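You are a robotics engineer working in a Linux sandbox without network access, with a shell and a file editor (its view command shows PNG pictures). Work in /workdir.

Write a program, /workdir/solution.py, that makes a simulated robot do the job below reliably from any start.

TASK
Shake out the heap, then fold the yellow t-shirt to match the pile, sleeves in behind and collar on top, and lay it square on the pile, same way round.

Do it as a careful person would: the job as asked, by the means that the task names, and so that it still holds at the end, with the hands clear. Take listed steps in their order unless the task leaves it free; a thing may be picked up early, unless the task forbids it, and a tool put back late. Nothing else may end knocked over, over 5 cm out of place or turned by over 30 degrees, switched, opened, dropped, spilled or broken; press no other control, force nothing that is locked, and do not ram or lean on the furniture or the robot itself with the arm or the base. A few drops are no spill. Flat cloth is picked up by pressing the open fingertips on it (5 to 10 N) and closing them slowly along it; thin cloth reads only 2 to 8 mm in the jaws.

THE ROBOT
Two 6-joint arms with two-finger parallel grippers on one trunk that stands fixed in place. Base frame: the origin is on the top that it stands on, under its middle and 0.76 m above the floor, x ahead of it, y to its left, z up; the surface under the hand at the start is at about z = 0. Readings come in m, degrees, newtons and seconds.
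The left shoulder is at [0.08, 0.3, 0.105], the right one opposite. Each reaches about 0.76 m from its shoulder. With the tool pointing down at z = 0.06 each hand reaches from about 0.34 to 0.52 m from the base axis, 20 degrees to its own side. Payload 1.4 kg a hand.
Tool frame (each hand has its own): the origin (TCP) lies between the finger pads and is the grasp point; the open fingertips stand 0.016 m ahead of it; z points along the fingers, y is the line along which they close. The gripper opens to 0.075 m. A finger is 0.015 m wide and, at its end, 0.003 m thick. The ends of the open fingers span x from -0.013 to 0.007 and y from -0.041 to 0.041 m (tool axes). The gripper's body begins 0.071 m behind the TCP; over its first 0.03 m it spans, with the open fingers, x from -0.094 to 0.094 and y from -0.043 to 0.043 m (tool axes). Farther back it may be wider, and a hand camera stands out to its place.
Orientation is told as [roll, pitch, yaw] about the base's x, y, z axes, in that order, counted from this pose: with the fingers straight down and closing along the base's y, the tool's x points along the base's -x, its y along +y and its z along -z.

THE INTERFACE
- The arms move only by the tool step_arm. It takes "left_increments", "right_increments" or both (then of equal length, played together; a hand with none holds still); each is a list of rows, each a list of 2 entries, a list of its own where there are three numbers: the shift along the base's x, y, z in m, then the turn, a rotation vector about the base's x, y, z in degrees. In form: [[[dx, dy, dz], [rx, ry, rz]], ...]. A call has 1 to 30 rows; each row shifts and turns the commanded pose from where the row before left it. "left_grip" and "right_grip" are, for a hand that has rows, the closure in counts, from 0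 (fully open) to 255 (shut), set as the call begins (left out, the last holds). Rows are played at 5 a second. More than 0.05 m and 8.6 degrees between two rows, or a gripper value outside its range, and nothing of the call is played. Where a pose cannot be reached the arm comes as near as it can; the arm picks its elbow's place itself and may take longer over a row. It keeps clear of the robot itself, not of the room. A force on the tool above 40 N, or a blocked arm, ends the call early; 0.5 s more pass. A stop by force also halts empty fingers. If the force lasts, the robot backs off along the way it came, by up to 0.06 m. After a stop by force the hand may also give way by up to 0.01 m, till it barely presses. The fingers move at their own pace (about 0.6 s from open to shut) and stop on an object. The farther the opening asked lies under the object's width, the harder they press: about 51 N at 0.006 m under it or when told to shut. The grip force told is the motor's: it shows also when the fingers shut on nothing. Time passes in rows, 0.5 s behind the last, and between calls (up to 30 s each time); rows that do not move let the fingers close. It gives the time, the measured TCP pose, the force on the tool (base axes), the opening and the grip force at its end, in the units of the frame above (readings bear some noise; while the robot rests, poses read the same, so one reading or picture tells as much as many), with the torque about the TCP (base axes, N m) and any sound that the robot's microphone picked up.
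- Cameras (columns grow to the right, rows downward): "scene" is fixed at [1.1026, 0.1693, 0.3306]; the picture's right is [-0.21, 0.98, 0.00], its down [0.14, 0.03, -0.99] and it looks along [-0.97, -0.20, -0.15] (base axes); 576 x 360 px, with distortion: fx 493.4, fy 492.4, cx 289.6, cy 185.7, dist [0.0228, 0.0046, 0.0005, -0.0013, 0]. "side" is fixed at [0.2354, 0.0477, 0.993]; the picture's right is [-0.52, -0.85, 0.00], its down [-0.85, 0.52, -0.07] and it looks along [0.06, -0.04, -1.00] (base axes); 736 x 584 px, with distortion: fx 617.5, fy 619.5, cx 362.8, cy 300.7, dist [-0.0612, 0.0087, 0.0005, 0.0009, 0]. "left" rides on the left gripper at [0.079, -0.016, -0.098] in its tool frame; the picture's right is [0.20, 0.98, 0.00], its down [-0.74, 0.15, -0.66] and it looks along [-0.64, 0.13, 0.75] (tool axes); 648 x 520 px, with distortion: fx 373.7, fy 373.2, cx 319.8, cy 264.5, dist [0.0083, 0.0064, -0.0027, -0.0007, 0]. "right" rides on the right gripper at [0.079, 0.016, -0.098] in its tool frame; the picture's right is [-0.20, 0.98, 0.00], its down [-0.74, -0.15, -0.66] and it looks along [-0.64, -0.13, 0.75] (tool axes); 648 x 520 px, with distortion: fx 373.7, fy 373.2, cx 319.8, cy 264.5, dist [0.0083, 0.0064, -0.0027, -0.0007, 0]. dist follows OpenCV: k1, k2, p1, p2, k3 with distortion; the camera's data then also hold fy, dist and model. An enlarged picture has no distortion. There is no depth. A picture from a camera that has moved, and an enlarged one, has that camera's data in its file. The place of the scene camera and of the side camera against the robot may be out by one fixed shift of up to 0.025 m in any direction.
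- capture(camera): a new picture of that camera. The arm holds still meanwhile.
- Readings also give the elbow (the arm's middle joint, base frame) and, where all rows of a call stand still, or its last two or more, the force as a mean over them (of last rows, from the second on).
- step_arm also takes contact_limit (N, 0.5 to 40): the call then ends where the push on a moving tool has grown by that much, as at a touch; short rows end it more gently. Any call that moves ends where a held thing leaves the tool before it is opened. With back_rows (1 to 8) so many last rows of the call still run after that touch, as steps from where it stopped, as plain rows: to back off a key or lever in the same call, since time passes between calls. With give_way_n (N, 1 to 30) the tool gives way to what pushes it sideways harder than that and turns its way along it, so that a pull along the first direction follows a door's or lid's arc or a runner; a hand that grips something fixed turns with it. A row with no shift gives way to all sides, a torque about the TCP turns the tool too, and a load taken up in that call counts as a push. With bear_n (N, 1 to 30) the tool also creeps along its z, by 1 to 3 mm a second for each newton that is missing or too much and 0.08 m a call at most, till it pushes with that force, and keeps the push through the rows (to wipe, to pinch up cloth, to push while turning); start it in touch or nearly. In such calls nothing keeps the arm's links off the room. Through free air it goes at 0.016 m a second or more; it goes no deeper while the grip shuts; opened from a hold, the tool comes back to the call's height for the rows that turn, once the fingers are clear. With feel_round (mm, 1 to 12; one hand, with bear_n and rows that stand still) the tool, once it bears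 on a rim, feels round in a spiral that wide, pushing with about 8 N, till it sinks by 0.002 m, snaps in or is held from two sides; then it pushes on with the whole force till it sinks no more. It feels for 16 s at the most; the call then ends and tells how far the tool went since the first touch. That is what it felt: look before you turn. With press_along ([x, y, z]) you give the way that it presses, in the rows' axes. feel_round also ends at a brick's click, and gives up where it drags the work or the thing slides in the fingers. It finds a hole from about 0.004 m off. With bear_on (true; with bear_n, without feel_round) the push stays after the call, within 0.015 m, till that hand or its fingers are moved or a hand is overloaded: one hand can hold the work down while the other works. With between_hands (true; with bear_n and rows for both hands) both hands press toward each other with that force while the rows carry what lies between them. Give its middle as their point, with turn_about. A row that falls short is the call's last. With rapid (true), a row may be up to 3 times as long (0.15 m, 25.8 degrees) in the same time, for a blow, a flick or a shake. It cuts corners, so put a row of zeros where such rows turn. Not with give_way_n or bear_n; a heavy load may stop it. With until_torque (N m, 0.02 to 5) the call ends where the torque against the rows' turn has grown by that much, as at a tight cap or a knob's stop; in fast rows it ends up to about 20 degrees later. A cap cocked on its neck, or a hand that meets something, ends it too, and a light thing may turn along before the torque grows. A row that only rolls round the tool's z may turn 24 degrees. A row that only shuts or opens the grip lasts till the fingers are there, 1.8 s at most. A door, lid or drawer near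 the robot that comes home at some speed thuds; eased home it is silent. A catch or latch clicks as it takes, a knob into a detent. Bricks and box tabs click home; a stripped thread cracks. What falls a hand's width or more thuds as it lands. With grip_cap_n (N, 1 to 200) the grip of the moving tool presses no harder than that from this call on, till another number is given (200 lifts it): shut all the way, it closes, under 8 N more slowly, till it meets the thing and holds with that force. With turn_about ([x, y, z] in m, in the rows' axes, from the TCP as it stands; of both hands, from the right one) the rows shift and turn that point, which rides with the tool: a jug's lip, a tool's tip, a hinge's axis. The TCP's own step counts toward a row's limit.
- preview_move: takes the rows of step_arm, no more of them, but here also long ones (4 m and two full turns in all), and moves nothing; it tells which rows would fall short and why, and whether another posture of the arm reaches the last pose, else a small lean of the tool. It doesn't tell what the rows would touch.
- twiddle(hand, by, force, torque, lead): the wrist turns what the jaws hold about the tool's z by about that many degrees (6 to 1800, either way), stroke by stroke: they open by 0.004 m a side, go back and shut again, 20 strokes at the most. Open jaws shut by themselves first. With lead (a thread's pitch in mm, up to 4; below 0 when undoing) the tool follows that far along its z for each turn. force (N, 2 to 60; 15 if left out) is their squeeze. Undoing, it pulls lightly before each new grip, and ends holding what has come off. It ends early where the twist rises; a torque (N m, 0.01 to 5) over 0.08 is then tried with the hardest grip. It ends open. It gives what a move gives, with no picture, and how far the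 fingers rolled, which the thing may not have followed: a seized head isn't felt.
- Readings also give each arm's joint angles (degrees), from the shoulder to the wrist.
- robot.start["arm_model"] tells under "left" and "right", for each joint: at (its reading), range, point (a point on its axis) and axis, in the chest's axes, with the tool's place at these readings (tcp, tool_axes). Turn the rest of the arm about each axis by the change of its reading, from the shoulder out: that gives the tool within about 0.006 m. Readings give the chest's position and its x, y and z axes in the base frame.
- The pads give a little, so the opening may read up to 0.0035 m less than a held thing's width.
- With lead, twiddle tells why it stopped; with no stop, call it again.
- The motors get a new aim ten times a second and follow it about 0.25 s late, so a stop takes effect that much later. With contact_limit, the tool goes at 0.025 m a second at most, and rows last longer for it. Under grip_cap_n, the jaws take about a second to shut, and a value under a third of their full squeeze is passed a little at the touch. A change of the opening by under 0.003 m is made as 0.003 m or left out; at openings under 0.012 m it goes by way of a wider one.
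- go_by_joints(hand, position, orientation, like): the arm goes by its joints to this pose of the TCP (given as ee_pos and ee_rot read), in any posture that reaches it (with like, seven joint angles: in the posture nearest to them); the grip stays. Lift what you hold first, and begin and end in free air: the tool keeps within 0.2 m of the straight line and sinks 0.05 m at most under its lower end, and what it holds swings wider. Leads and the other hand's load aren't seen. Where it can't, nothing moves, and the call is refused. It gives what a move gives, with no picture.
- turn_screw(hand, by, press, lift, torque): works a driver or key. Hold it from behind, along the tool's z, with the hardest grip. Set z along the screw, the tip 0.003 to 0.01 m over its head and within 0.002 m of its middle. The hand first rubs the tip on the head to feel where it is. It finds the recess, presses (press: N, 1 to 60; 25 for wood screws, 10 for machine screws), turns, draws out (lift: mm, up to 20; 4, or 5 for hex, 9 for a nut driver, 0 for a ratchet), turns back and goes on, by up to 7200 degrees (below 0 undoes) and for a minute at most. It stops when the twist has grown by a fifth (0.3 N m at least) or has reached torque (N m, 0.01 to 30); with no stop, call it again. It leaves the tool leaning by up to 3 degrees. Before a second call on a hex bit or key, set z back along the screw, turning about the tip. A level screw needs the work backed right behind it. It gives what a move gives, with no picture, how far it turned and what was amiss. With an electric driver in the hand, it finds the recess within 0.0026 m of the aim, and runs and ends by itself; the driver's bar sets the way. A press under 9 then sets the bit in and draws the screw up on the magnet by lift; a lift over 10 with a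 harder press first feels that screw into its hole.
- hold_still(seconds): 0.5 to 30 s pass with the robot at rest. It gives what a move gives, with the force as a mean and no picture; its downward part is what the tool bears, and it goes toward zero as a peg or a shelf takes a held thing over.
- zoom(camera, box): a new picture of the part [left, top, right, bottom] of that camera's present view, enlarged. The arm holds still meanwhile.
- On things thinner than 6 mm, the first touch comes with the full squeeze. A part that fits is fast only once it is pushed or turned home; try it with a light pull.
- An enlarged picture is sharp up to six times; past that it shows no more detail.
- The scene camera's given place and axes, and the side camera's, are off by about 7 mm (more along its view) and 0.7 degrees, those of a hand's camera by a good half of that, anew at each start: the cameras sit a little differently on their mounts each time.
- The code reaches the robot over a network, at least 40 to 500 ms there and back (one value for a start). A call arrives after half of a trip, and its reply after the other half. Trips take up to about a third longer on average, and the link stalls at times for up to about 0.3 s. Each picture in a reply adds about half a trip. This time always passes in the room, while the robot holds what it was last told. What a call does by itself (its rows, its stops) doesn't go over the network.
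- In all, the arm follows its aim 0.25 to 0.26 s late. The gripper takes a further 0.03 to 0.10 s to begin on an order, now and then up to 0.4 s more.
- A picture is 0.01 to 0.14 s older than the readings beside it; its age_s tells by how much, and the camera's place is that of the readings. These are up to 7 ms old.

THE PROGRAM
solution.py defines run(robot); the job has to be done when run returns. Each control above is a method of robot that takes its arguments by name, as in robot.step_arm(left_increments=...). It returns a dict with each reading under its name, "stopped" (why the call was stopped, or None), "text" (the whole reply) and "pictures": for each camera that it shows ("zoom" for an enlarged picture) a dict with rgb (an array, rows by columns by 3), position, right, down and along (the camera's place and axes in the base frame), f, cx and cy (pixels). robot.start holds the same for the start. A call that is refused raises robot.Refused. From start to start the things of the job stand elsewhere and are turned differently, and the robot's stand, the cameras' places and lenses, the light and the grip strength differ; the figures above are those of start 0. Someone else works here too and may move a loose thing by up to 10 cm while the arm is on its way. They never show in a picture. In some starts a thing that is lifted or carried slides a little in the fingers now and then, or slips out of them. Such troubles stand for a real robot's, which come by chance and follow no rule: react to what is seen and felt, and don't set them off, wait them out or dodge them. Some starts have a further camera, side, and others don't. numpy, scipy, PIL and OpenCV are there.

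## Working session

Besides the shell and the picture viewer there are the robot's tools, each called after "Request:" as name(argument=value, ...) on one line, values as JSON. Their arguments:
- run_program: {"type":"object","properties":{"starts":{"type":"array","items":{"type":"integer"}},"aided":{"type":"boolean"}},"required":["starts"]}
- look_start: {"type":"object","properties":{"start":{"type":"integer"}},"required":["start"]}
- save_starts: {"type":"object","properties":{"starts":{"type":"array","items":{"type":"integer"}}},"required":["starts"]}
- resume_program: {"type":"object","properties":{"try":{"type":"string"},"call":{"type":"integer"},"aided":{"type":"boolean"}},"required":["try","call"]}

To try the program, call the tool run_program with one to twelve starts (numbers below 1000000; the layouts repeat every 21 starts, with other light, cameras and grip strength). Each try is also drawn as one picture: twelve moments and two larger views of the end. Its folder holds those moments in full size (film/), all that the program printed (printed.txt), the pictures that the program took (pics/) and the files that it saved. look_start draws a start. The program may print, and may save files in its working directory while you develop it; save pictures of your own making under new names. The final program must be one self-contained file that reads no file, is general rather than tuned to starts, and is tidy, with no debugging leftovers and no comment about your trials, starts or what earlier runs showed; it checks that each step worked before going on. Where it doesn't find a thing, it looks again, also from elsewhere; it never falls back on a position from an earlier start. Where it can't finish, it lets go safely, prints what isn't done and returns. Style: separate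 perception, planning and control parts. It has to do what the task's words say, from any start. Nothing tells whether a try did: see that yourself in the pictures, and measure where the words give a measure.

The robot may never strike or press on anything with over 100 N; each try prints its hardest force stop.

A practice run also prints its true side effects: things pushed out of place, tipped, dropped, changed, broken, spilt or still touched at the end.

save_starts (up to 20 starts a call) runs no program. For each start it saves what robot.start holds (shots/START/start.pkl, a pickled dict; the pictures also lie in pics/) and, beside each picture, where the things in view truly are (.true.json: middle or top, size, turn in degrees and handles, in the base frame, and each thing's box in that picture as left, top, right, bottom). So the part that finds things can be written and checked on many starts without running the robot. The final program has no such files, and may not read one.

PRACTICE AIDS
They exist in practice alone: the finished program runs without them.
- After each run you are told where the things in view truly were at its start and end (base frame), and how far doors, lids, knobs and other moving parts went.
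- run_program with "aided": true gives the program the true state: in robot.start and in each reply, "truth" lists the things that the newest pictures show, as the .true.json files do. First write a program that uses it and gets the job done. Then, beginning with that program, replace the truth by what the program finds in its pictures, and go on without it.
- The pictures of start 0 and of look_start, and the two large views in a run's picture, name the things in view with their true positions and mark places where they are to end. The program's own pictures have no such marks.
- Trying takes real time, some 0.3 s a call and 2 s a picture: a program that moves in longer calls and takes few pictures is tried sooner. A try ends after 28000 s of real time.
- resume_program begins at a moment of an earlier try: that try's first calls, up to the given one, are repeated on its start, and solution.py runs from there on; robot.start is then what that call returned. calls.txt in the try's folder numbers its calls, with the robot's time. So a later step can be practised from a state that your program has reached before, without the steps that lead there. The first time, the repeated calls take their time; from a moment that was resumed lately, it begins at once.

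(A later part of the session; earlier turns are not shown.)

```bash
cd /workdir/dev; cat src/b_perception.py | tail -n +331
```

```text
def find_edges(scene, collar):
    """The border's straight stretches of about the hem's length, the one most like the hem first."""
    border, shade = smooth_border(scene), shade_of(scene.light, scene.shirt)
    inward = inward_along(scene, border)
    polygon = cv2.approxPolyDP(border.astype(np.float32), 0.006, True)[:, 0]
    edges = []
    for first, last in itertools.permutations([norm(border - p).argmin() for p in polygon], 2):
        index = (first + np.arange((last - first) % len(border) + 1)) % len(border)
        ends = border[[first, last]]
        length, chord = norm(ends[1] - ends[0]), Frame(ends[0], angle_of(ends[1] - ends[0]))
        crooked = np.abs(chord.local(border[index])[:, 1]).max()
        if not 0.2 < length < 0.36 or crooked > 0.03 or len(index) * CELL > 1.2 * length:
            continue
        sense = 1 if inward[index].sum(0) @ chord.axes[1] > 0 else -1
        into = sense * chord.axes[1]
        beyond = border[[first - 18, (last + 18) % len(border)]] - ends
        turns = np.degrees(np.arctan2(beyond @ into, (beyond @ chord.axes[0]) * (-1, 1)))
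        stitch = max(np.median(sample(shade, border[index[5:-5]] + d * into)) for d in np.arange(0.009, 0.014, 0.0015))
        merit = (np.clip(turns / 80, -1, 1).sum() - abs(length - 0.29) / 0.2 - crooked / 0.04
                 + 0.5 * np.clip(stitch / 0.02, 0, 1))
        if collar.merit > COLLAR_SHOWS:
            merit += np.clip((collar.frame.local(ends.mean(0))[0] - 0.27) / 0.08, -2, 0.5)
        edges.append(Edge(merit, ends[::sense]))
    return sorted(edges, key=lambda edge: -edge.merit)


Folded = namedtuple("Folded", "frame seen misfit sure")


def find_folded(mask, hidden, light, angles=range(0, 360, 30)):
    """A folded shirt's frame, the share of its outline that is seen, the misfit there, and
    whether its neckline bears the direction out."""
    depth, known = depth_in(mask) * CELL, (~grown(hidden, 3)).astype(np.float32)

    def frame_at(x):
        return Frame(Frame(x[:2] * 0.01, x[2] * 3).world(-FOLDED_MIDDLE), x[2] * 3)

    def gaps(x):
        outline = frame_at(x).world(FOLDED_OUTLINE)
        seen = sample(known, outline)
        return np.r_[np.arctan(sample(depth, outline) / 0.008) * seen, 0.6 * (1 - seen)]

    shade, fits = shade_of(light, mask), []
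    for angle in angles:
        fit = optimize.least_squares(gaps, vec(*MAP_PLACES[mask].mean(0) * 100, angle / 3),
                                     jac=lambda x: slopes(gaps, x), max_nfev=15)
        fits.append((fit.cost, frame_at(fit.x)))
    fits = [(cost, frame, neckline_strength(shade, frame)) for cost, frame in sorted(fits, key=lambda f: f[0])[:6]]
    _, frame, neckline = min(fits, key=lambda fit: fit[0] - 500 * min(fit[2], 0.04))
    outline = frame.world(FOLDED_OUTLINE)
    seen = sample(known, outline) > 0.5
    misfit = np.abs(sample(depth, outline[seen])).mean() if seen.any() else math.inf
    return Folded(frame, seen.mean(), misfit, neckline > 0.025)


def find_pile(scene):
    """The pile's top shirt, or None."""
    labels, light = scene.merged(PILE_TOP - 0.004)
    top = patch_near(closed(labels == PILE_BLUE, 2), vec(0.35, 0), 0.012)
    if top is None:
        return None
    return find_folded(ndimage.binary_fill_holes(top), (labels == UNSEEN) | (labels == SHIRT), light)


def shade_of(light, mask):
    """How much darker each cell of a garment is than the cloth around it."""
    inner = (~grown(~mask, 2)).astype(np.float32)
    log = np.log(light + 5)
    near, far = (cv2.GaussianBlur(log * inner, (0, 0), s) / (cv2.GaussianBlur(inner, (0, 0), s) + 1e-4)
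                 for s in (0.8, 4))
    return (far - near) * inner


def neckline_strength(shade, frame):
    """How plainly the deep front neckline shows below the collar's tips at this frame."""
    a = np.radians(np.linspace(-62, 62, 30))
    depth, width, aside = (g[..., None] for g in np.meshgrid(
        np.arange(0.048, 0.076, 0.002), (0.056, 0.062, 0.068), np.arange(-0.008, 0.009, 0.004)))
    arcs = np.stack([depth * np.cos(a), width * np.sin(a) + aside], -1)
    return float(np.median(sample(shade, frame.world(arcs)), -1).max())


def border_place(scene, start, toward, length):
    """The place that far along the silhouette's border from a start."""
    border = smooth_border(scene)
    i = norm(border - start).argmin()
    sense = 1 if (border[(i + 8) % len(border)] - border[i - 8]) @ toward > 0 else -1
    return border[(i + sense * round(length / CELL)) % len(border)]


def inward_at(scene, place):
    """The direction in which one gets deepest into the silhouette from a place."""
    ways = np.array([unit(angle) for angle in range(0, 360, 15)])
    return ways[sample(scene.depth, place + 0.015 * ways).argmax()]


def filling(outline, step=0.01):
    """Points that fill an outline evenly."""
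    outline = np.asarray(outline, np.float32)
    grid = np.stack(np.meshgrid(*(np.arange(lo + step / 2, hi, step)
                                  for lo, hi in zip(outline.min(0), outline.max(0)))), -1).reshape(-1, 2)
    return grid[[cv2.pointPolygonTest(outline, tuple(map(float, p)), False) > 0 for p in grid]]


def strip_half(u):
    """Half the width that the shirt is to have once its sides are folded in."""
    return np.interp(u, (0, SHIRT_LENGTH), STRIP_HALF)


def extent(points, frame, side, stations):
    """How far points reach to one side of a frame's middle line, at stations along it."""
    u, t = frame.local(points).T
    return np.array([(side * t[np.abs(u - station) < 0.005]).max(initial=0) for station in stations])


def line_through(x, y):
    """The slope and the offset of the line that suits most of the points."""
    i, j = np.triu_indices(len(x), len(x) // 3)
    slope = np.median((y[j] - y[i]) / (x[j] - x[i]))
    return vec(slope, np.median(y - slope * x))


Laid = namedtuple("Laid", "frame length folded wide narrow whole")


def lying_length(scene, frame):
    u, t = frame.local(scene.points).T
    return min(u[np.abs(t - lane) < 0.012].max(initial=0) for lane in (-0.05, 0, 0.05))


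def find_laid(scene, collar):
    """The shirt as it lies at full length: its frame and length; the sides that are folded in; for each
    side the most by which it is wider and narrower than its fold would be; and the share of the body
    that is there. None if it lies too short for that."""
    frame = Frame(collar.frame.origin, angle_of(scene.centre - collar.frame.origin))
    for _ in range(4):
        flank = np.arange(0.22, max(lying_length(scene, frame) - 0.045, 0.3), 0.005)
        slope = np.mean([side * line_through(flank, extent(scene.points, frame, side, flank))[0] for side in (1, -1)])
        frame = Frame(frame.origin, frame.angle + math.degrees(np.clip(slope, -0.2, 0.2)))
    if lying_length(scene, frame) < 0.36:
        return None
    folded = [side for side in (1, -1) if np.median(extent(scene.points, frame, side, flank)) < 0.122]
    for _ in range(2):
        stations = np.arange(0.04, max(lying_length(scene, frame), 0.36) - 0.045, 0.01)
        edges = {side: extent(scene.points, frame, side, stations) for side in (1, -1)}
        if folded:
            slope, aside = np.mean([side * line_through(stations, edges[side] - strip_half(stations))
                                    for side in folded], 0)
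            aside += (len(folded) == 1) * np.clip(frame.local(collar.frame.origin)[1] - aside, -0.005, 0.005)
        else:
            slope, aside = np.median(((edges[1] - edges[-1]) / 2 / stations)[stations > 0.25]), 0
        frame = Frame(frame.world((0, aside)), frame.angle + math.degrees(slope))
    length = lying_length(scene, frame)
    excess = {side: extent(scene.points, frame, side, stations) - strip_half(stations) for side in edges}
    u, t = BODY_FILLING.T
    body = BODY_FILLING[(u < length) & np.all([side * t < 0.07 for side in folded] + [u > 0], 0)]
    return Laid(frame, length, folded, {side: over.max() for side, over in excess.items()},
                {side: -over.min() for side, over in excess.items()},
                np.mean(sample(scene.depth, frame.world(body)) > -0.004))


BODY_FILLING = filling(mirrored(TOP_EDGE[:4] + [(0.03, 0.1), (0.2, 0.145), (SHIRT_LENGTH, 0.135), (SHIRT_LENGTH, 0)]))
Package = namedtuple("Package", "frame length width misfit sure")


def find_package(scene, angle):
    """The folded shirt: its frame, set about its middle as that of the pile is, its size, how far its
    outline is from that of the pile's shirts, and whether its neckline shows."""
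    folded = find_folded(scene.shirt, scene.labels == UNSEEN, scene.light, [angle])
    low, high = np.percentile(folded.frame.local(scene.border), (2, 98), axis=0)
    frame = Frame(folded.frame.world((low + high) / 2 - FOLDED_MIDDLE), folded.frame.angle)
    return Package(frame, *(high - low), folded.misfit, folded.sure)


def off_square(frame, pile):
    """The most by which an edge of a folded shirt with this frame lies off that of the pile."""
    corners = np.array([(u, t) for u in (0.02, FOLDED_LENGTH) for t in (-0.085, 0.085)])
    return np.abs(pile.local(frame.world(corners)) - corners).max()


def pile_stands(scene, frame):
    """Whether what shows of the pile's top, and of the table round it, still suits this frame."""
    labels = scene.merged(PILE_TOP - 0.004)[0]
    top = np.zeros(MAP_SHAPE, np.uint8)
    cv2.fillPoly(top, [np.round(cell_of(frame.world(FOLDED_OUTLINE))[:, ::-1]).astype(np.int32)], 1)
    depth = depth_in(top > 0) * CELL
    amiss = (labels == PILE_BLUE) & (depth < -0.012) | (labels == TABLE) & (depth > 0.008)
    return opened(amiss, 1).sum() * CELL ** 2 < 0.0005


def offset_seen(scene, view, place, sag):
    """How far a close view shows the cloth near a place from where the scene has it, and the misfit left."""
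    half, search, band = 60, 25, 0.008
    labels = view.laid(view.labels, scene.z + sag)
    near = np.clip(depth_in(closed(labels == SHIRT, 2)) * CELL, -band, band)
    spread = 0.03 + 0.5 * max(sample(scene.depth, place[None])[0], 0)
    weight = (~grown(labels == UNSEEN, 4) * np.where(np.abs(near) < band, 1, 0.1)
              * np.exp(-0.5 * (norm(MAP_PLACES - place) / spread) ** 2))
    row, column = np.round(cell_of(place)).astype(int)

    def window(grid, size):
        return cv2.getRectSubPix(grid.astype(np.float32), (2 * size + 1,) * 2, (float(column), float(row)))

    weight = window(weight, half)
    cost = cv2.matchTemplate(window(np.clip(scene.depth, -band, band), half + search), window(near, half),
                             cv2.TM_SQDIFF, mask=np.sqrt(weight)) / (weight.sum() + 1e-6)
    offsets = (search - np.moveaxis(np.indices(cost.shape), 0, -1)) * CELL
    best = np.unravel_index((cost + 4e-6 * np.log1p((norm(offsets) / 0.012) ** 2)).argmin(), cost.shape)
    return offsets[best], math.sqrt(max(cost[best], 0))


class Room:
    """What is known of the table: where its top ends and where the pile and other things stand."""

    def __init__(self):
        self.labels = np.zeros(MAP_SHAPE, np.uint8)
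        self.edge = self.pile = None

    def learn(self, scene):
        fresh = scene.labels != UNSEEN
        if scene.shirt is not None:
            fresh &= ~grown(scene.shirt, 4)
        self.labels[fresh] = scene.labels[fresh]
        beyond = opened(closed((self.labels == OTHER) | (self.labels == SHIRT), 2), 10)
        self.edge = -depth_in(beyond) * CELL
        self.pile = -depth_in(opened(closed(self.labels >= PILE_BLUE, 3), 5)) * CELL

    def pile_place(self):
        return MAP_PLACES[self.pile < 0].mean(0) if (self.pile < 0).any() else None

    def free(self, places):
        """Whether the fingers can be set on the table at these places."""
        return (sample(self.edge, places) > 0.015) & (sample(self.pile, places) > PILE_BERTH)

    def cramped(self, places):
        """How badly the pile or the table's edge is in the way of fingers at these places."""
        return ((np.maximum(PILE_BERTH + 0.015 - sample(self.pile, places), 0) / 0.01) ** 2
                + (np.clip(0.03 - sample(self.edge, places), 0, 0.1) / 0.015) ** 2)

    def hazard(self, places):
        """How bad it is for cloth to lie at these places."""
        return (np.clip((0.015 - sample(self.edge, places)) / 0.03, 0, 4)
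                + 1.5 * np.clip((0.015 - sample(self.pile, places)) / 0.03, 0, 2))
```

```bash
cd /workdir; ls runs/031_start47 runs/031_start47/pics runs/031_start47/film; grep -v "pic " runs/031_start47/log.txt | cut -c1-260 | tail -60; cat dev/ex.py; cat dev/crop.py
```

```text
runs/031_start47:
calls.txt
film
film.png
lab_003.npz
lab_017.npz
lab_031.npz
log.txt
map_003.png
map_017.png
map_031.png
pics
printed.txt
solution.py

runs/031_start47/film:
00_122s.png
01_129s.png
02_136s.png
03_137s.png
04_141s.png
05_151s.png
06_151s.png
07_160s.png
08_161s.png
09_163s.png
10_168s.png
11_168s.png

runs/031_start47/pics:
088_side.json
088_side.png
089_side.json
089_side.png
090_left.json
090_left.png
091_right.json
091_right.png
094_left.json
094_left.png
095_right.json
095_right.png
102_scene.json
102_scene.png
104_scene.json
104_scene.png
107_side.json
107_side.png
110_left.json
110_left.png
111_right.json
111_right.png
118_scene.json
118_scene.png
120_scene.json
120_scene.png
123_side.json
123_side.png
124_scene.json
124_scene.png
variant {} /workdir/runs/031_start47
    LOOK 3 views 1 area 0.0676 centre [0.369, 0.005] shift [0.002, 0.007] TRUTH c [0.391, 0.003, 0.012] top 0.044 open 0.46 neck [0.576, 0.006, 0.002] own [[0.18, 0.016, 0.007], [0.164, -0.037, 0.002], [0.467, -0.015, 0.001], [0.504, -0.024, 0.019]]
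    find_collar [([0.586,0.006],179.6),3.2113,0.0454]
    find_laid [([0.586,0.003],179.5),0.4177,[1,-1],{1: 0.0027,-1: 0.001},{1: 0.0101,-1: 0.0062},1.0]
    suited (['left','right'],2.6956)
    suited (['left','right'],1.1928)
    MOVE halve   cpu 2.3 {'l': [[0.36,0.06,0.0,79.54,-39.02,-0.01],[0.29,0.06,0.02,73.92,-30.0,-21.65]],'r': [[0.36,-0.04,0.0,89.45,38.09,0.04],[0.29,-0.04,0.02,101.78,42.48,-24.38]]}
[4] hover   t=128.6 w=14 |l13 [0.362,0.057,0.057] [0,40,79] F[0,-1,2] g0.036 |r13 [0.362,-0.041,0.054] [0,-39,89] F[3,1,2] g0.036  
    offset_seen [[0.0,0.0],0.0004]
    offset_seen [[0.002,-0.002],0.0021]
[7] pinch   t=129.9 w=23 |l1 [0.362,0.055,0.013] [0,39,80] F[-5,1,1] g0.036 |r1 [0.364,-0.043,0.013] [0,-38,90] F[-1,0,0] g0.036  
[8] pinch   t=131.4 w=35 |l4 [0.363,0.053,0.009] [-1,40,79] F[-1,1,4] g0.0359 |r4 [0.367,-0.042,0.012] [-1,-39,90] F[0,0,3] g0.036  
[9] pinch   t=132.8 w=51 |l4 [0.366,0.05,0.009] [-2,41,78] F[0,1,8] g0.0019 |r4 [0.37,-0.036,0.012] [-2,-40,91] F[-2,-2,5] g0.0031  
[10] carry   t=135.2 w=76 |l9 [0.528,0.058,0.166] [-13,43,85] F[-4,0,-3] g0.0019 |r9 [0.525,-0.054,0.168] [-19,-46,95] F[-10,-2,-4] g0.003  
[11] carry   t=136.4 w=88 |l2 [0.535,0.054,0.185] [-16,44,84] F[-1,0,0] g0.0019 |r2 [0.538,-0.046,0.184] [-23,-48,98] F[8,2,2] g0.003  
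    ALOFT ([[0.469, 0.029, 0.002], [0.477, -0.055, 0.002], [0.517, 0.026, 0.022], [0.55, -0.008, 0.007]], [0.597, 0.007, 0.008])
[13] carry   t=140.8 w=130 |l18 [0.297,0.058,0.023] [-21,30,75] F[-2,2,0] g0.0019 |r18 [0.298,-0.043,0.03] [-25,-42,102] F[3,2,2] g0.003  
[15] release t=143.0 w=146 |l6 [0.294,0.058,0.129] [-22,31,73] F[-3,1,-3] g0.0259 |r6 [0.298,-0.045,0.134] [-25,-42,102] F[-2,-1,-2] g0.026  
[16] park    t=146.1 w=149 |l11 [0.356,0.296,0.341] [-7,56,131] F[1,3,5] g0.0 |r11 [0.355,-0.294,0.343] [7,55,-132] F[4,-1,4] g0.0  
    LOOK 17 views 1 area 0.0406 centre [0.404, 0.009] shift [0.002, 0.007] TRUTH c [0.398, 0.008, 0.02] top 0.053 open 0.29 neck [0.512, 0.006, 0.003] own [[0.404, 0.024, 0.001], [0.451, -0.064, 0.001], [0.444, 0.035, 0.014], [0.47, -0.006, 0.022]]
    find_pile [([0.398,0.339],-159.9),1.0,0.0014,True]
    find_package [([0.514,0.005],178.3),0.2242,0.2101,0.0046,True]
    roomiest ([0.33,0.12],-90.0)
    suited (['left','right'],0.195)
    MOVE carry   cpu 1.1 {'l': [[0.39,0.09,0.0,-1.43,7.45,-11.99],[0.25,0.37,0.07,21.33,9.13,-12.04]],'r': [[0.39,-0.07,0.0,-1.71,2.37,12.03],[0.31,0.22,0.07,15.08,18.15,36.86]]}
[18] hover   t=151.1 w=159 |l13 [0.39,0.086,0.052] [-12,-7,-1] F[-6,2,-2] g0.0602 |r13 [0.386,-0.066,0.055] [12,-2,-2] F[2,1,2] g0.0602  
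    offset_seen [[0.002,-0.008],0.0014]
    offset_seen [[0.0,0.004],0.0009]
[21] pinch   t=152.5 w=169 |l1 [0.395,0.077,0.014] [-12,-7,-2] F[0,0,1] g0.0602 |r1 [0.386,-0.066,0.012] [12,-2,-2] F[-6,-2,-1] g0.0602  
[22] pinch   t=153.9 w=183 |l4 [0.395,0.077,0.009] [-12,-8,-2] F[-1,0,5] g0.0602 |r4 [0.387,-0.066,0.008] [12,-2,-2] F[1,-1,6] g0.0602  
[23] pinch   t=155.9 w=232 |l4 [0.398,0.066,0.01] [-15,-9,-1] F[2,-2,6] g0.005 |r4 [0.39,-0.055,0.008] [15,-3,-2] F[1,1,7] g0.0048  
[24] carry   t=160.1 w=303 |l18 [0.329,0.386,0.173] [-12,-10,21] F[3,-3,1] g0.005 |r18 [0.366,0.246,0.172] [53,-31,6] F[-8,-6,-4] g0.0048  
[25] carry   t=160.9 w=312 |l1 [0.325,0.389,0.19] [-12,-11,22] F[-1,-5,-4] g0.005 |r1 [0.375,0.253,0.187] [56,-32,5] F[-9,-8,-4] g0.0048  
    ALOFT ([[0.354, 0.362, 0.129], [0.422, 0.253, 0.13], [0.388, 0.37, 0.169], [0.414, 0.332, 0.173]], [0.431, 0.351, 0.14])
[27] carry   t=162.9 w=333 |l6 [0.256,0.363,0.074] [-12,-10,22] F[4,-1,2] g0.005 |r6 [0.312,0.231,0.082] [38,-20,15] F[-1,-1,0] g0.0047  
[29] release t=165.2 w=351 |l6 [0.281,0.38,0.183] [-10,-10,22] F[-2,-2,-3] g0.042 |r6 [0.316,0.223,0.18] [38,-20,14] F[-3,-4,-2] g0.0418  
[30] park    t=167.4 w=353 |l8 [0.356,0.298,0.338] [-7,56,131] F[1,1,2] g0.0 |r8 [0.355,-0.295,0.343] [8,56,-131] F[0,4,-5] g0.0  
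    LOOK 31 views 1 area 0.0350 centre [0.293, 0.304] shift [0.003, 0.006] TRUTH c [0.295, 0.298, 0.061] top 0.094 open 0.25 neck [0.384, 0.338, 0.044] own [[0.304, 0.324, 0.043], [0.391, 0.245, 0.043], [0.322, 0.347, 0.06], [0.359, 0.318, 0.069]]
    find_package [([0.393,0.343],-158.3),0.2042,0.2067,0.0099,True]
    off_square 0.0061
END {'yellow t-shirt': {'name': 'yellow t-shirt', 'centre': [0.295, 0.298, 0.061], 'corners': [[0.275, 0.182, 0.043], [0.415, 0.241, 0.056], [0.315, 0.423, 0.037], [0.17, 0.336, 0.053]], 'top_z': 0.094, 'own_corners': [[0.304, 0.324, 0.043], [0.391, 0.245, 0.0
"""ex.py RUN [box] : the scene pictures and the maps of a resumed try, and its log in short"""
import sys,glob,re
from common import *
d=glob.glob(f'../runs/{sys.argv[1]}_start*')[0]; x0,x1,y0,y1=eval(sys.argv[2]) if len(sys.argv)>2 and sys.argv[2] else (0.1,0.62,-0.1,0.42); W=400; ims=[]
pat=sys.argv[3] if len(sys.argv)>3 else 'MOVE|none|LOOK|find_package|find_laid|off_sq|carry|Error|Not done|STOP'
for l in open(d+'/log.txt'):
    if re.search(pat,l): print(l.rstrip()[:330])
for f in sorted(glob.glob(d+'/map_*.png'))[1:]:
    im=rd(f)[int((x0+0.1)/0.002):int((x1+0.1)/0.002),int((y0+0.7)/0.002):int((y1+0.7)/0.002)][::-1,::-1]
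    im=cv2.resize(im,(W,W),interpolation=cv2.INTER_CUBIC); m=im.astype(np.float32); im=np.clip(m*215/np.percentile(m,99),0,255).astype(np.uint8).copy(); cv2.putText(im,f[-7:-4],(2,14),0,0.5,(255,0,0),1); ims.append(im)
fs=sorted(glob.glob(d+'/pics/*scene.png')); n=sum('pic scene' in l for l in open(d+'/log.txt'))
for f in fs[-n:]:
    im=rd(f); log=np.log(im.astype(np.float32)+6); ye=((log[...,1]-log[...,2]>0.58)&(log[...,0]-log[...,1]<0.4)&(log[...,0]>log[...,1])).astype(np.uint8)
    k,lab,st,ce=cv2.connectedComponentsWithStats(ye); c=ce[1+st[1:,4].argmax()] if k>1 else (288,180)
    im=cv2.resize(cv2.getRectSubPix(im,(190,190),(float(c[0]),float(c[1]))),(W,W),interpolation=cv2.INTER_CUBIC); cv2.putText(im,f.split('/')[-1],(2,14),0,0.5,(255,0,0),1); ims.append(im)
save('m.png',sheet(ims,4))
"""crop.py RUN W box S:N,N ... : enlarged maps"""
import sys,glob
from common import *
run=sys.argv[1]; W=int(sys.argv[2]); x0,x1,y0,y1=eval(sys.argv[3]) if sys.argv[3] else (0.06,0.66,-0.34,0.26); ims=[]
for a in sys.argv[4:]:
    s,ns=a.split(':'); r=run
    if '/' in s: r,s=s.split('/')
    fs=sorted(glob.glob(f'../runs/{r}_start{s}/map_*.png'))
    for n in ns.split(','):
        f=fs[int(n)] if n[0]=='-' else f'../runs/{r}_start{s}/map_{int(n):03d}.png'
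        im=rd(f)[int((x0+0.1)/0.002):int((x1+0.1)/0.002),int((y0+0.7)/0.002):int((y1+0.7)/0.002)][::-1,::-1]
        im=cv2.resize(im,(W,int(W*im.shape[0]/im.shape[1])),interpolation=cv2.INTER_CUBIC)
        m=im.astype(np.float32); im=np.clip(m*215/np.percentile(m,99),0,255).astype(np.uint8).copy()
        cv2.putText(im,f'{s}:{f[-7:-4]}',(2,14),0,0.5,(255,0,0),1); ims.append(im)
out=sheet(ims,1600//W); save('m.png',out); print(out.shape)
```

```bash
cd /workdir/dev; python3 ex.py 030 "" "XXX"; cp out/m.png out/m030.png; python3 ex.py 031 "" "XXX"; cp out/m.png out/m031.png
```

```text
(no output)
```

View /workdir/dev/out/m030.png

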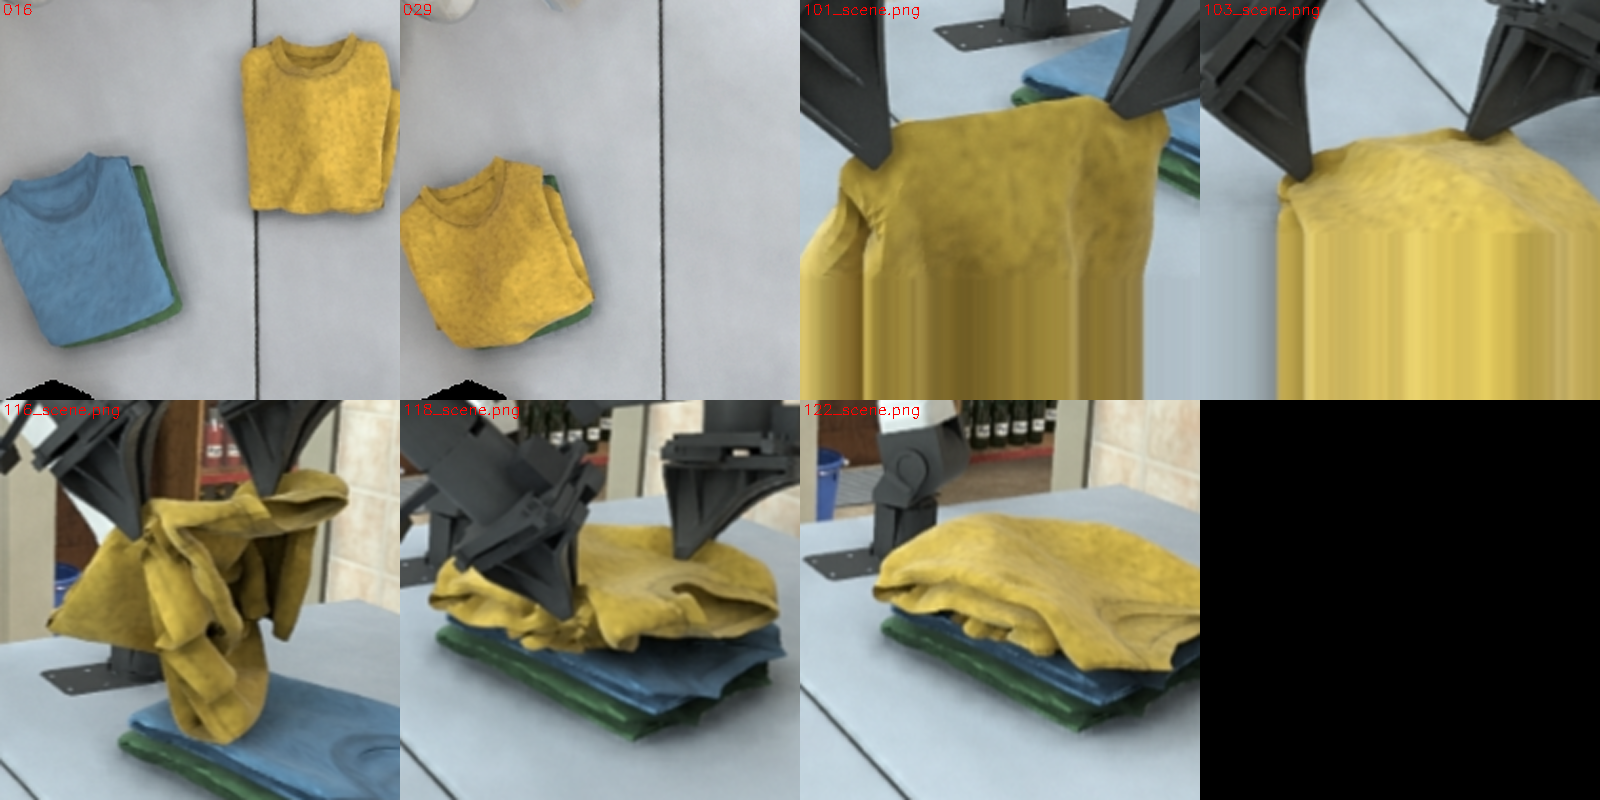

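View /workdir/dev/out/m031.png

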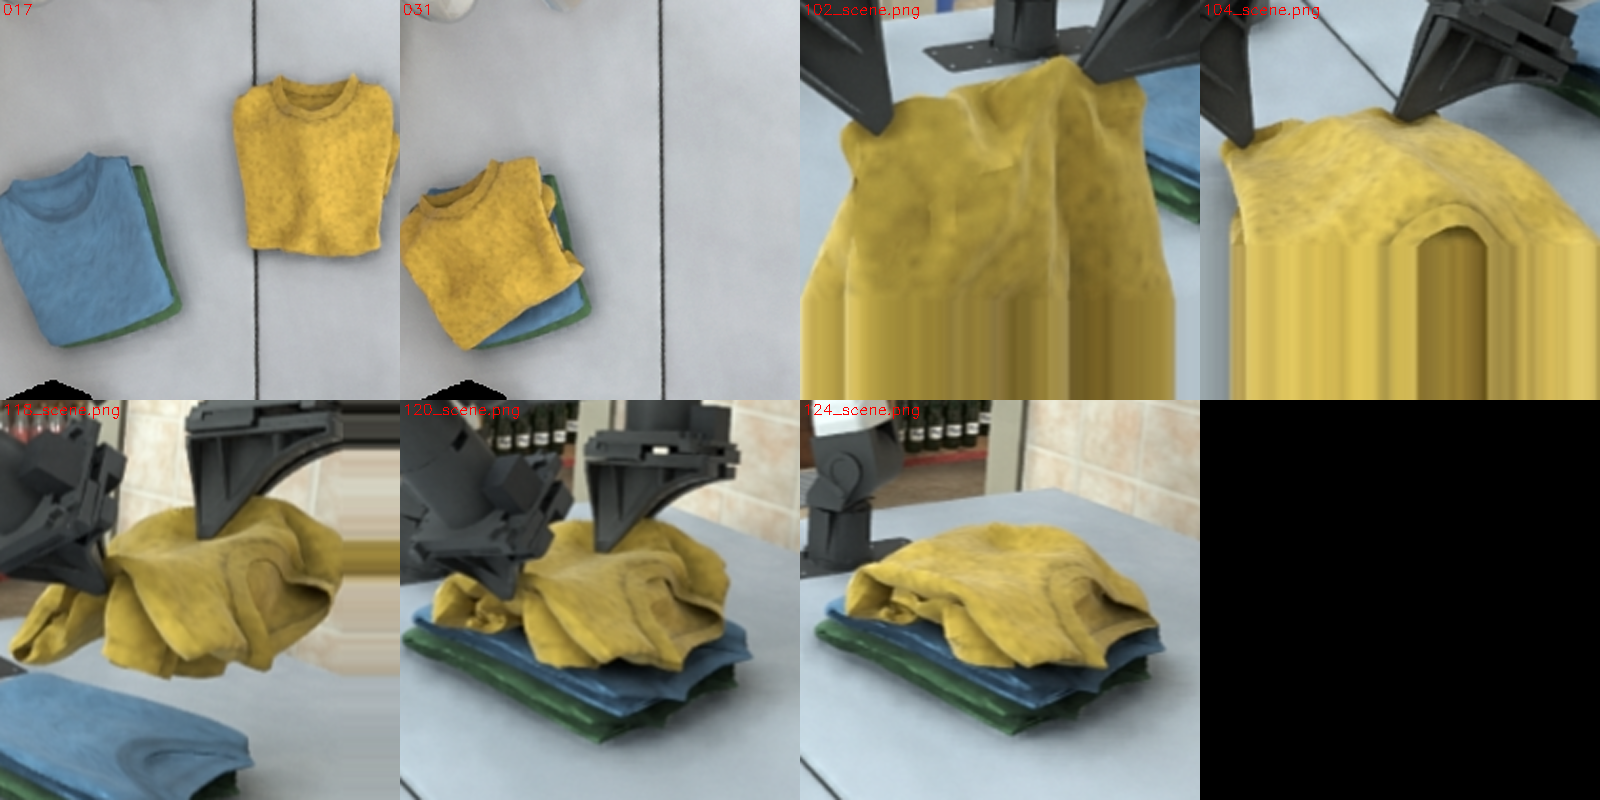

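```bash
cd /workdir; grep -n "CARRY\|BY_S" runs/030_start47/solution.py | head; sed -n '/^def plan_carry/,/^def halfway/p' runs/030_start47/solution.py; grep -v "pic " runs/030_start47/log.txt | cut -c1-260 | tail -22; ls dev dev/exps; cat dev/v29.py
```

```text
818:CARRY_U, CARRY_AHEAD, CARRY_LEAN = 0.085, 0.025, 30
823:BY_CREASE, BY_SHOULDERS = Pinch(0.03, 0.036, 90, 30, 0, 0), Pinch(0.018, 0.06, 0, 12, 0, 12)
1148:    source, target, hang = package.frame.ahead(CARRY_U), goal.ahead(CARRY_U), package.length - CARRY_U
1150:    for run in (hang - CARRY_AHEAD, hang - 0.05):
1151:        stations = [(source.ahead(0.06), ground + hang - 0.02, CARRY_LEAN)]
1152:        stations += [(frame, max(floor, ground) + hang + 0.025, CARRY_LEAN)
1155:            (run, hang - 0.015, CARRY_LEAN), (0.5 * run, 0.62 * hang, CARRY_LEAN), (0.015, 0.055, 25), (0, 0.03, 15))]
1156:        paths = plan_pair(scene, room, source, stations, BY_SHOULDERS)
1158:            return Move(paths, BY_SHOULDERS.opening, REST, True, floor + FOLDED_Z)
1166:    handled = [(hand, u, side * 0.07) for hand in HANDS for side in (1, -1) for u in (CARRY_U, FOLDED_LENGTH)]
def plan_carry(scene, room, package, goal, floor):
    """Takes the folded shirt below its shoulders, lifts it till it hangs and lays it down, crease first,
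    so that its frame comes to the goal. floor is the height of what it is laid on."""
    source, target, hang = package.frame.ahead(CARRY_U), goal.ahead(CARRY_U), package.length - CARRY_U
    ground = PILE_TOP * (scene.z > PILE_TOP)
    for run in (hang - CARRY_AHEAD, hang - 0.05):
        stations = [(source.ahead(0.06), ground + hang - 0.02, CARRY_LEAN)]
        stations += [(frame, max(floor, ground) + hang + 0.025, CARRY_LEAN)
                     for frame in between(source.ahead(0.08), target.ahead(run - 0.015))]
        stations += [(target.ahead(u), floor + z, lean) for u, z, lean in (
            (run, hang - 0.015, CARRY_LEAN), (0.5 * run, 0.62 * hang, CARRY_LEAN), (0.015, 0.055, 25), (0, 0.03, 15))]
        paths = plan_pair(scene, room, source, stations, BY_SHOULDERS)
        if paths:
            return Move(paths, BY_SHOULDERS.opening, REST, True, floor + FOLDED_Z)
    return None


def halfway(room, pile):
[15] park    t=144.4 w=159 |l11 [0.357,0.293,0.341] [-7,56,132] F[0,3,2] g0.0 |r11 [0.355,-0.295,0.341] [7,55,-132] F[1,1,-2] g0.0  
    LOOK 16 views 1 area 0.0399 centre [0.455, 0.003] shift [0.002, 0.006] TRUTH c [0.448, 0.004, 0.019] top 0.054 open 0.28 neck [0.562, 0.007, 0.002] own [[0.461, 0.011, 0.004], [0.492, -0.066, 0.001], [0.481, 0.024, 0.018], [0.506, -0.016, 0.032]]
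    find_pile [([0.398,0.338],-159.9),1.0,0.0014,True]
    find_package [([0.567,0.0],-178.9),0.2226,0.2039,0.0039,True]
    roomiest ([0.33,0.12],-90.0)
    suited (['left','right'],0.1175)
    MOVE carry   cpu 1.4 {'l': [[0.48,0.08,0.0,1.17,8.45,-11.95],[0.29,0.39,0.07,21.22,11.31,-12.15]],'r': [[0.48,-0.09,0.0,0.67,8.69,12.03],[0.35,0.23,0.07,13.26,36.72,34.49]]}
[17] hover   t=149.1 w=169 |l9 [0.478,0.086,0.045] [-13,-8,1] F[-6,2,-3] g0.0602 |r9 [0.482,-0.086,0.049] [13,-9,0] F[9,4,2] g0.0604  
    offset_seen [[0.0,-0.006],0.0011]
    offset_seen [[0.0,0.002],0.0011]
[20] pinch   t=150.6 w=180 |l1 [0.483,0.076,0.021] [-12,-9,1] F[-9,3,1] g0.0602 |r1 [0.483,-0.086,0.022] [12,-9,1] F[0,0,0] g0.0604  
[21] pinch   t=152.2 w=194 |l4 [0.483,0.074,0.013] [-12,-10,1] F[0,1,1] g0.0602 |r4 [0.485,-0.086,0.01] [13,-10,0] F[-3,0,0] g0.0604  
[22] pinch   t=154.1 w=226 |l4 [0.487,0.067,0.011] [-14,-10,1] F[3,0,4] g0.0038 |r4 [0.485,-0.076,0.01] [15,-10,0] F[0,0,4] g0.0065  
[23] carry   t=158.7 w=291 |l20 [0.194,0.347,0.2] [-12,-30,24] F[3,-2,2] g0.0038 |r20 [0.247,0.192,0.199] [24,-37,13] F[1,6,3] g0.0065  
    ALOFT ([[0.285, 0.2, 0.082], [0.279, 0.186, 0.185], [0.279, 0.247, 0.101], [0.229, 0.335, 0.092]], [0.291, 0.297, 0.195])
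[25] carry   t=161.4 w=327 |l9 [0.289,0.382,0.074] [-12,-11,21] F[-2,-2,-1] g0.0038 |r9 [0.346,0.231,0.081] [34,-37,14] F[0,4,2] g0.0064  
[27] release t=163.8 w=351 |l6 [0.296,0.39,0.185] [-11,-11,21] F[-4,-2,-4] g0.0418 |r6 [0.352,0.223,0.185] [33,-37,14] F[-4,-6,-4] g0.0424  
[28] park    t=166.2 w=354 |l8 [0.354,0.298,0.337] [-7,56,131] F[-2,-4,-5] g0.0 |r8 [0.358,-0.295,0.338] [8,56,-130] F[0,0,0] g0.0  
    LOOK 29 views 1 area 0.0417 centre [0.286, 0.294] shift [0.002, 0.005] TRUTH c [0.279, 0.279, 0.061] top 0.093 open 0.29 neck [0.388, 0.336, 0.044] own [[0.296, 0.208, 0.048], [0.376, 0.248, 0.046], [0.302, 0.256, 0.055], [0.223, 0.339, 0.043]]
    find_package [([0.389,0.336],-157.6),0.2253,0.2083,0.0071,True]
    off_square 0.0117
END {'yellow t-shirt': {'name': 'yellow t-shirt', 'centre': [0.279, 0.279, 0.061], 'corners': [[0.234, 0.17, 0.053], [0.405, 0.236, 0.044], [0.347, 0.412, 0.051], [0.173, 0.339, 0.06]], 'top_z': 0.093, 'own_corners': [[0.296, 0.208, 0.048], [0.376, 0.248, 0.04
dev:
base0.py
base1.py
base2.py
build.py
common.py
crop.py
dry.py
ex.py
exp7.py
exps
fake.py
fake2.py
fake3.py
fg.py
fit0.py
fit1.py
fit2.py
fit3.py
kin0.py
layouts.py
look0.py
maps.py
out
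plib.py
sc.py
src
src_010
src_020
src_021
src_022
src_024
src_028
stages.py
story.py
t1.py
t10.py
t11.py
t12.py
t13.py
t14.py
t15.py
t2.py
t3.py
t4.py
t5.py
t6.py
t7.py
t8.py
t9.py
tr0.py
v.py
v2.py
v29.py
v3.py

dev/exps:
e1.py
e2.py
e3.py
e4.py
e5.py
e6.py
e7.py
e8.py
e9.py
r.py
V={26:dict(),27:dict(HALVE_LIFT=0.18,HALVE_BACK=0.15),31:dict(HALVE_LIFT=0.22,HALVE_BACK=0.19),2:dict(CARRY_U=0.06),4:dict(CARRY_U=0.085),19:dict(CREASE=0.214),
3:dict(),12:dict(),16:dict(),34:dict(TWIST_EARLY=False),39:dict(TWIST_EARLY=False),20:dict(TWIST_EARLY=False)}
```

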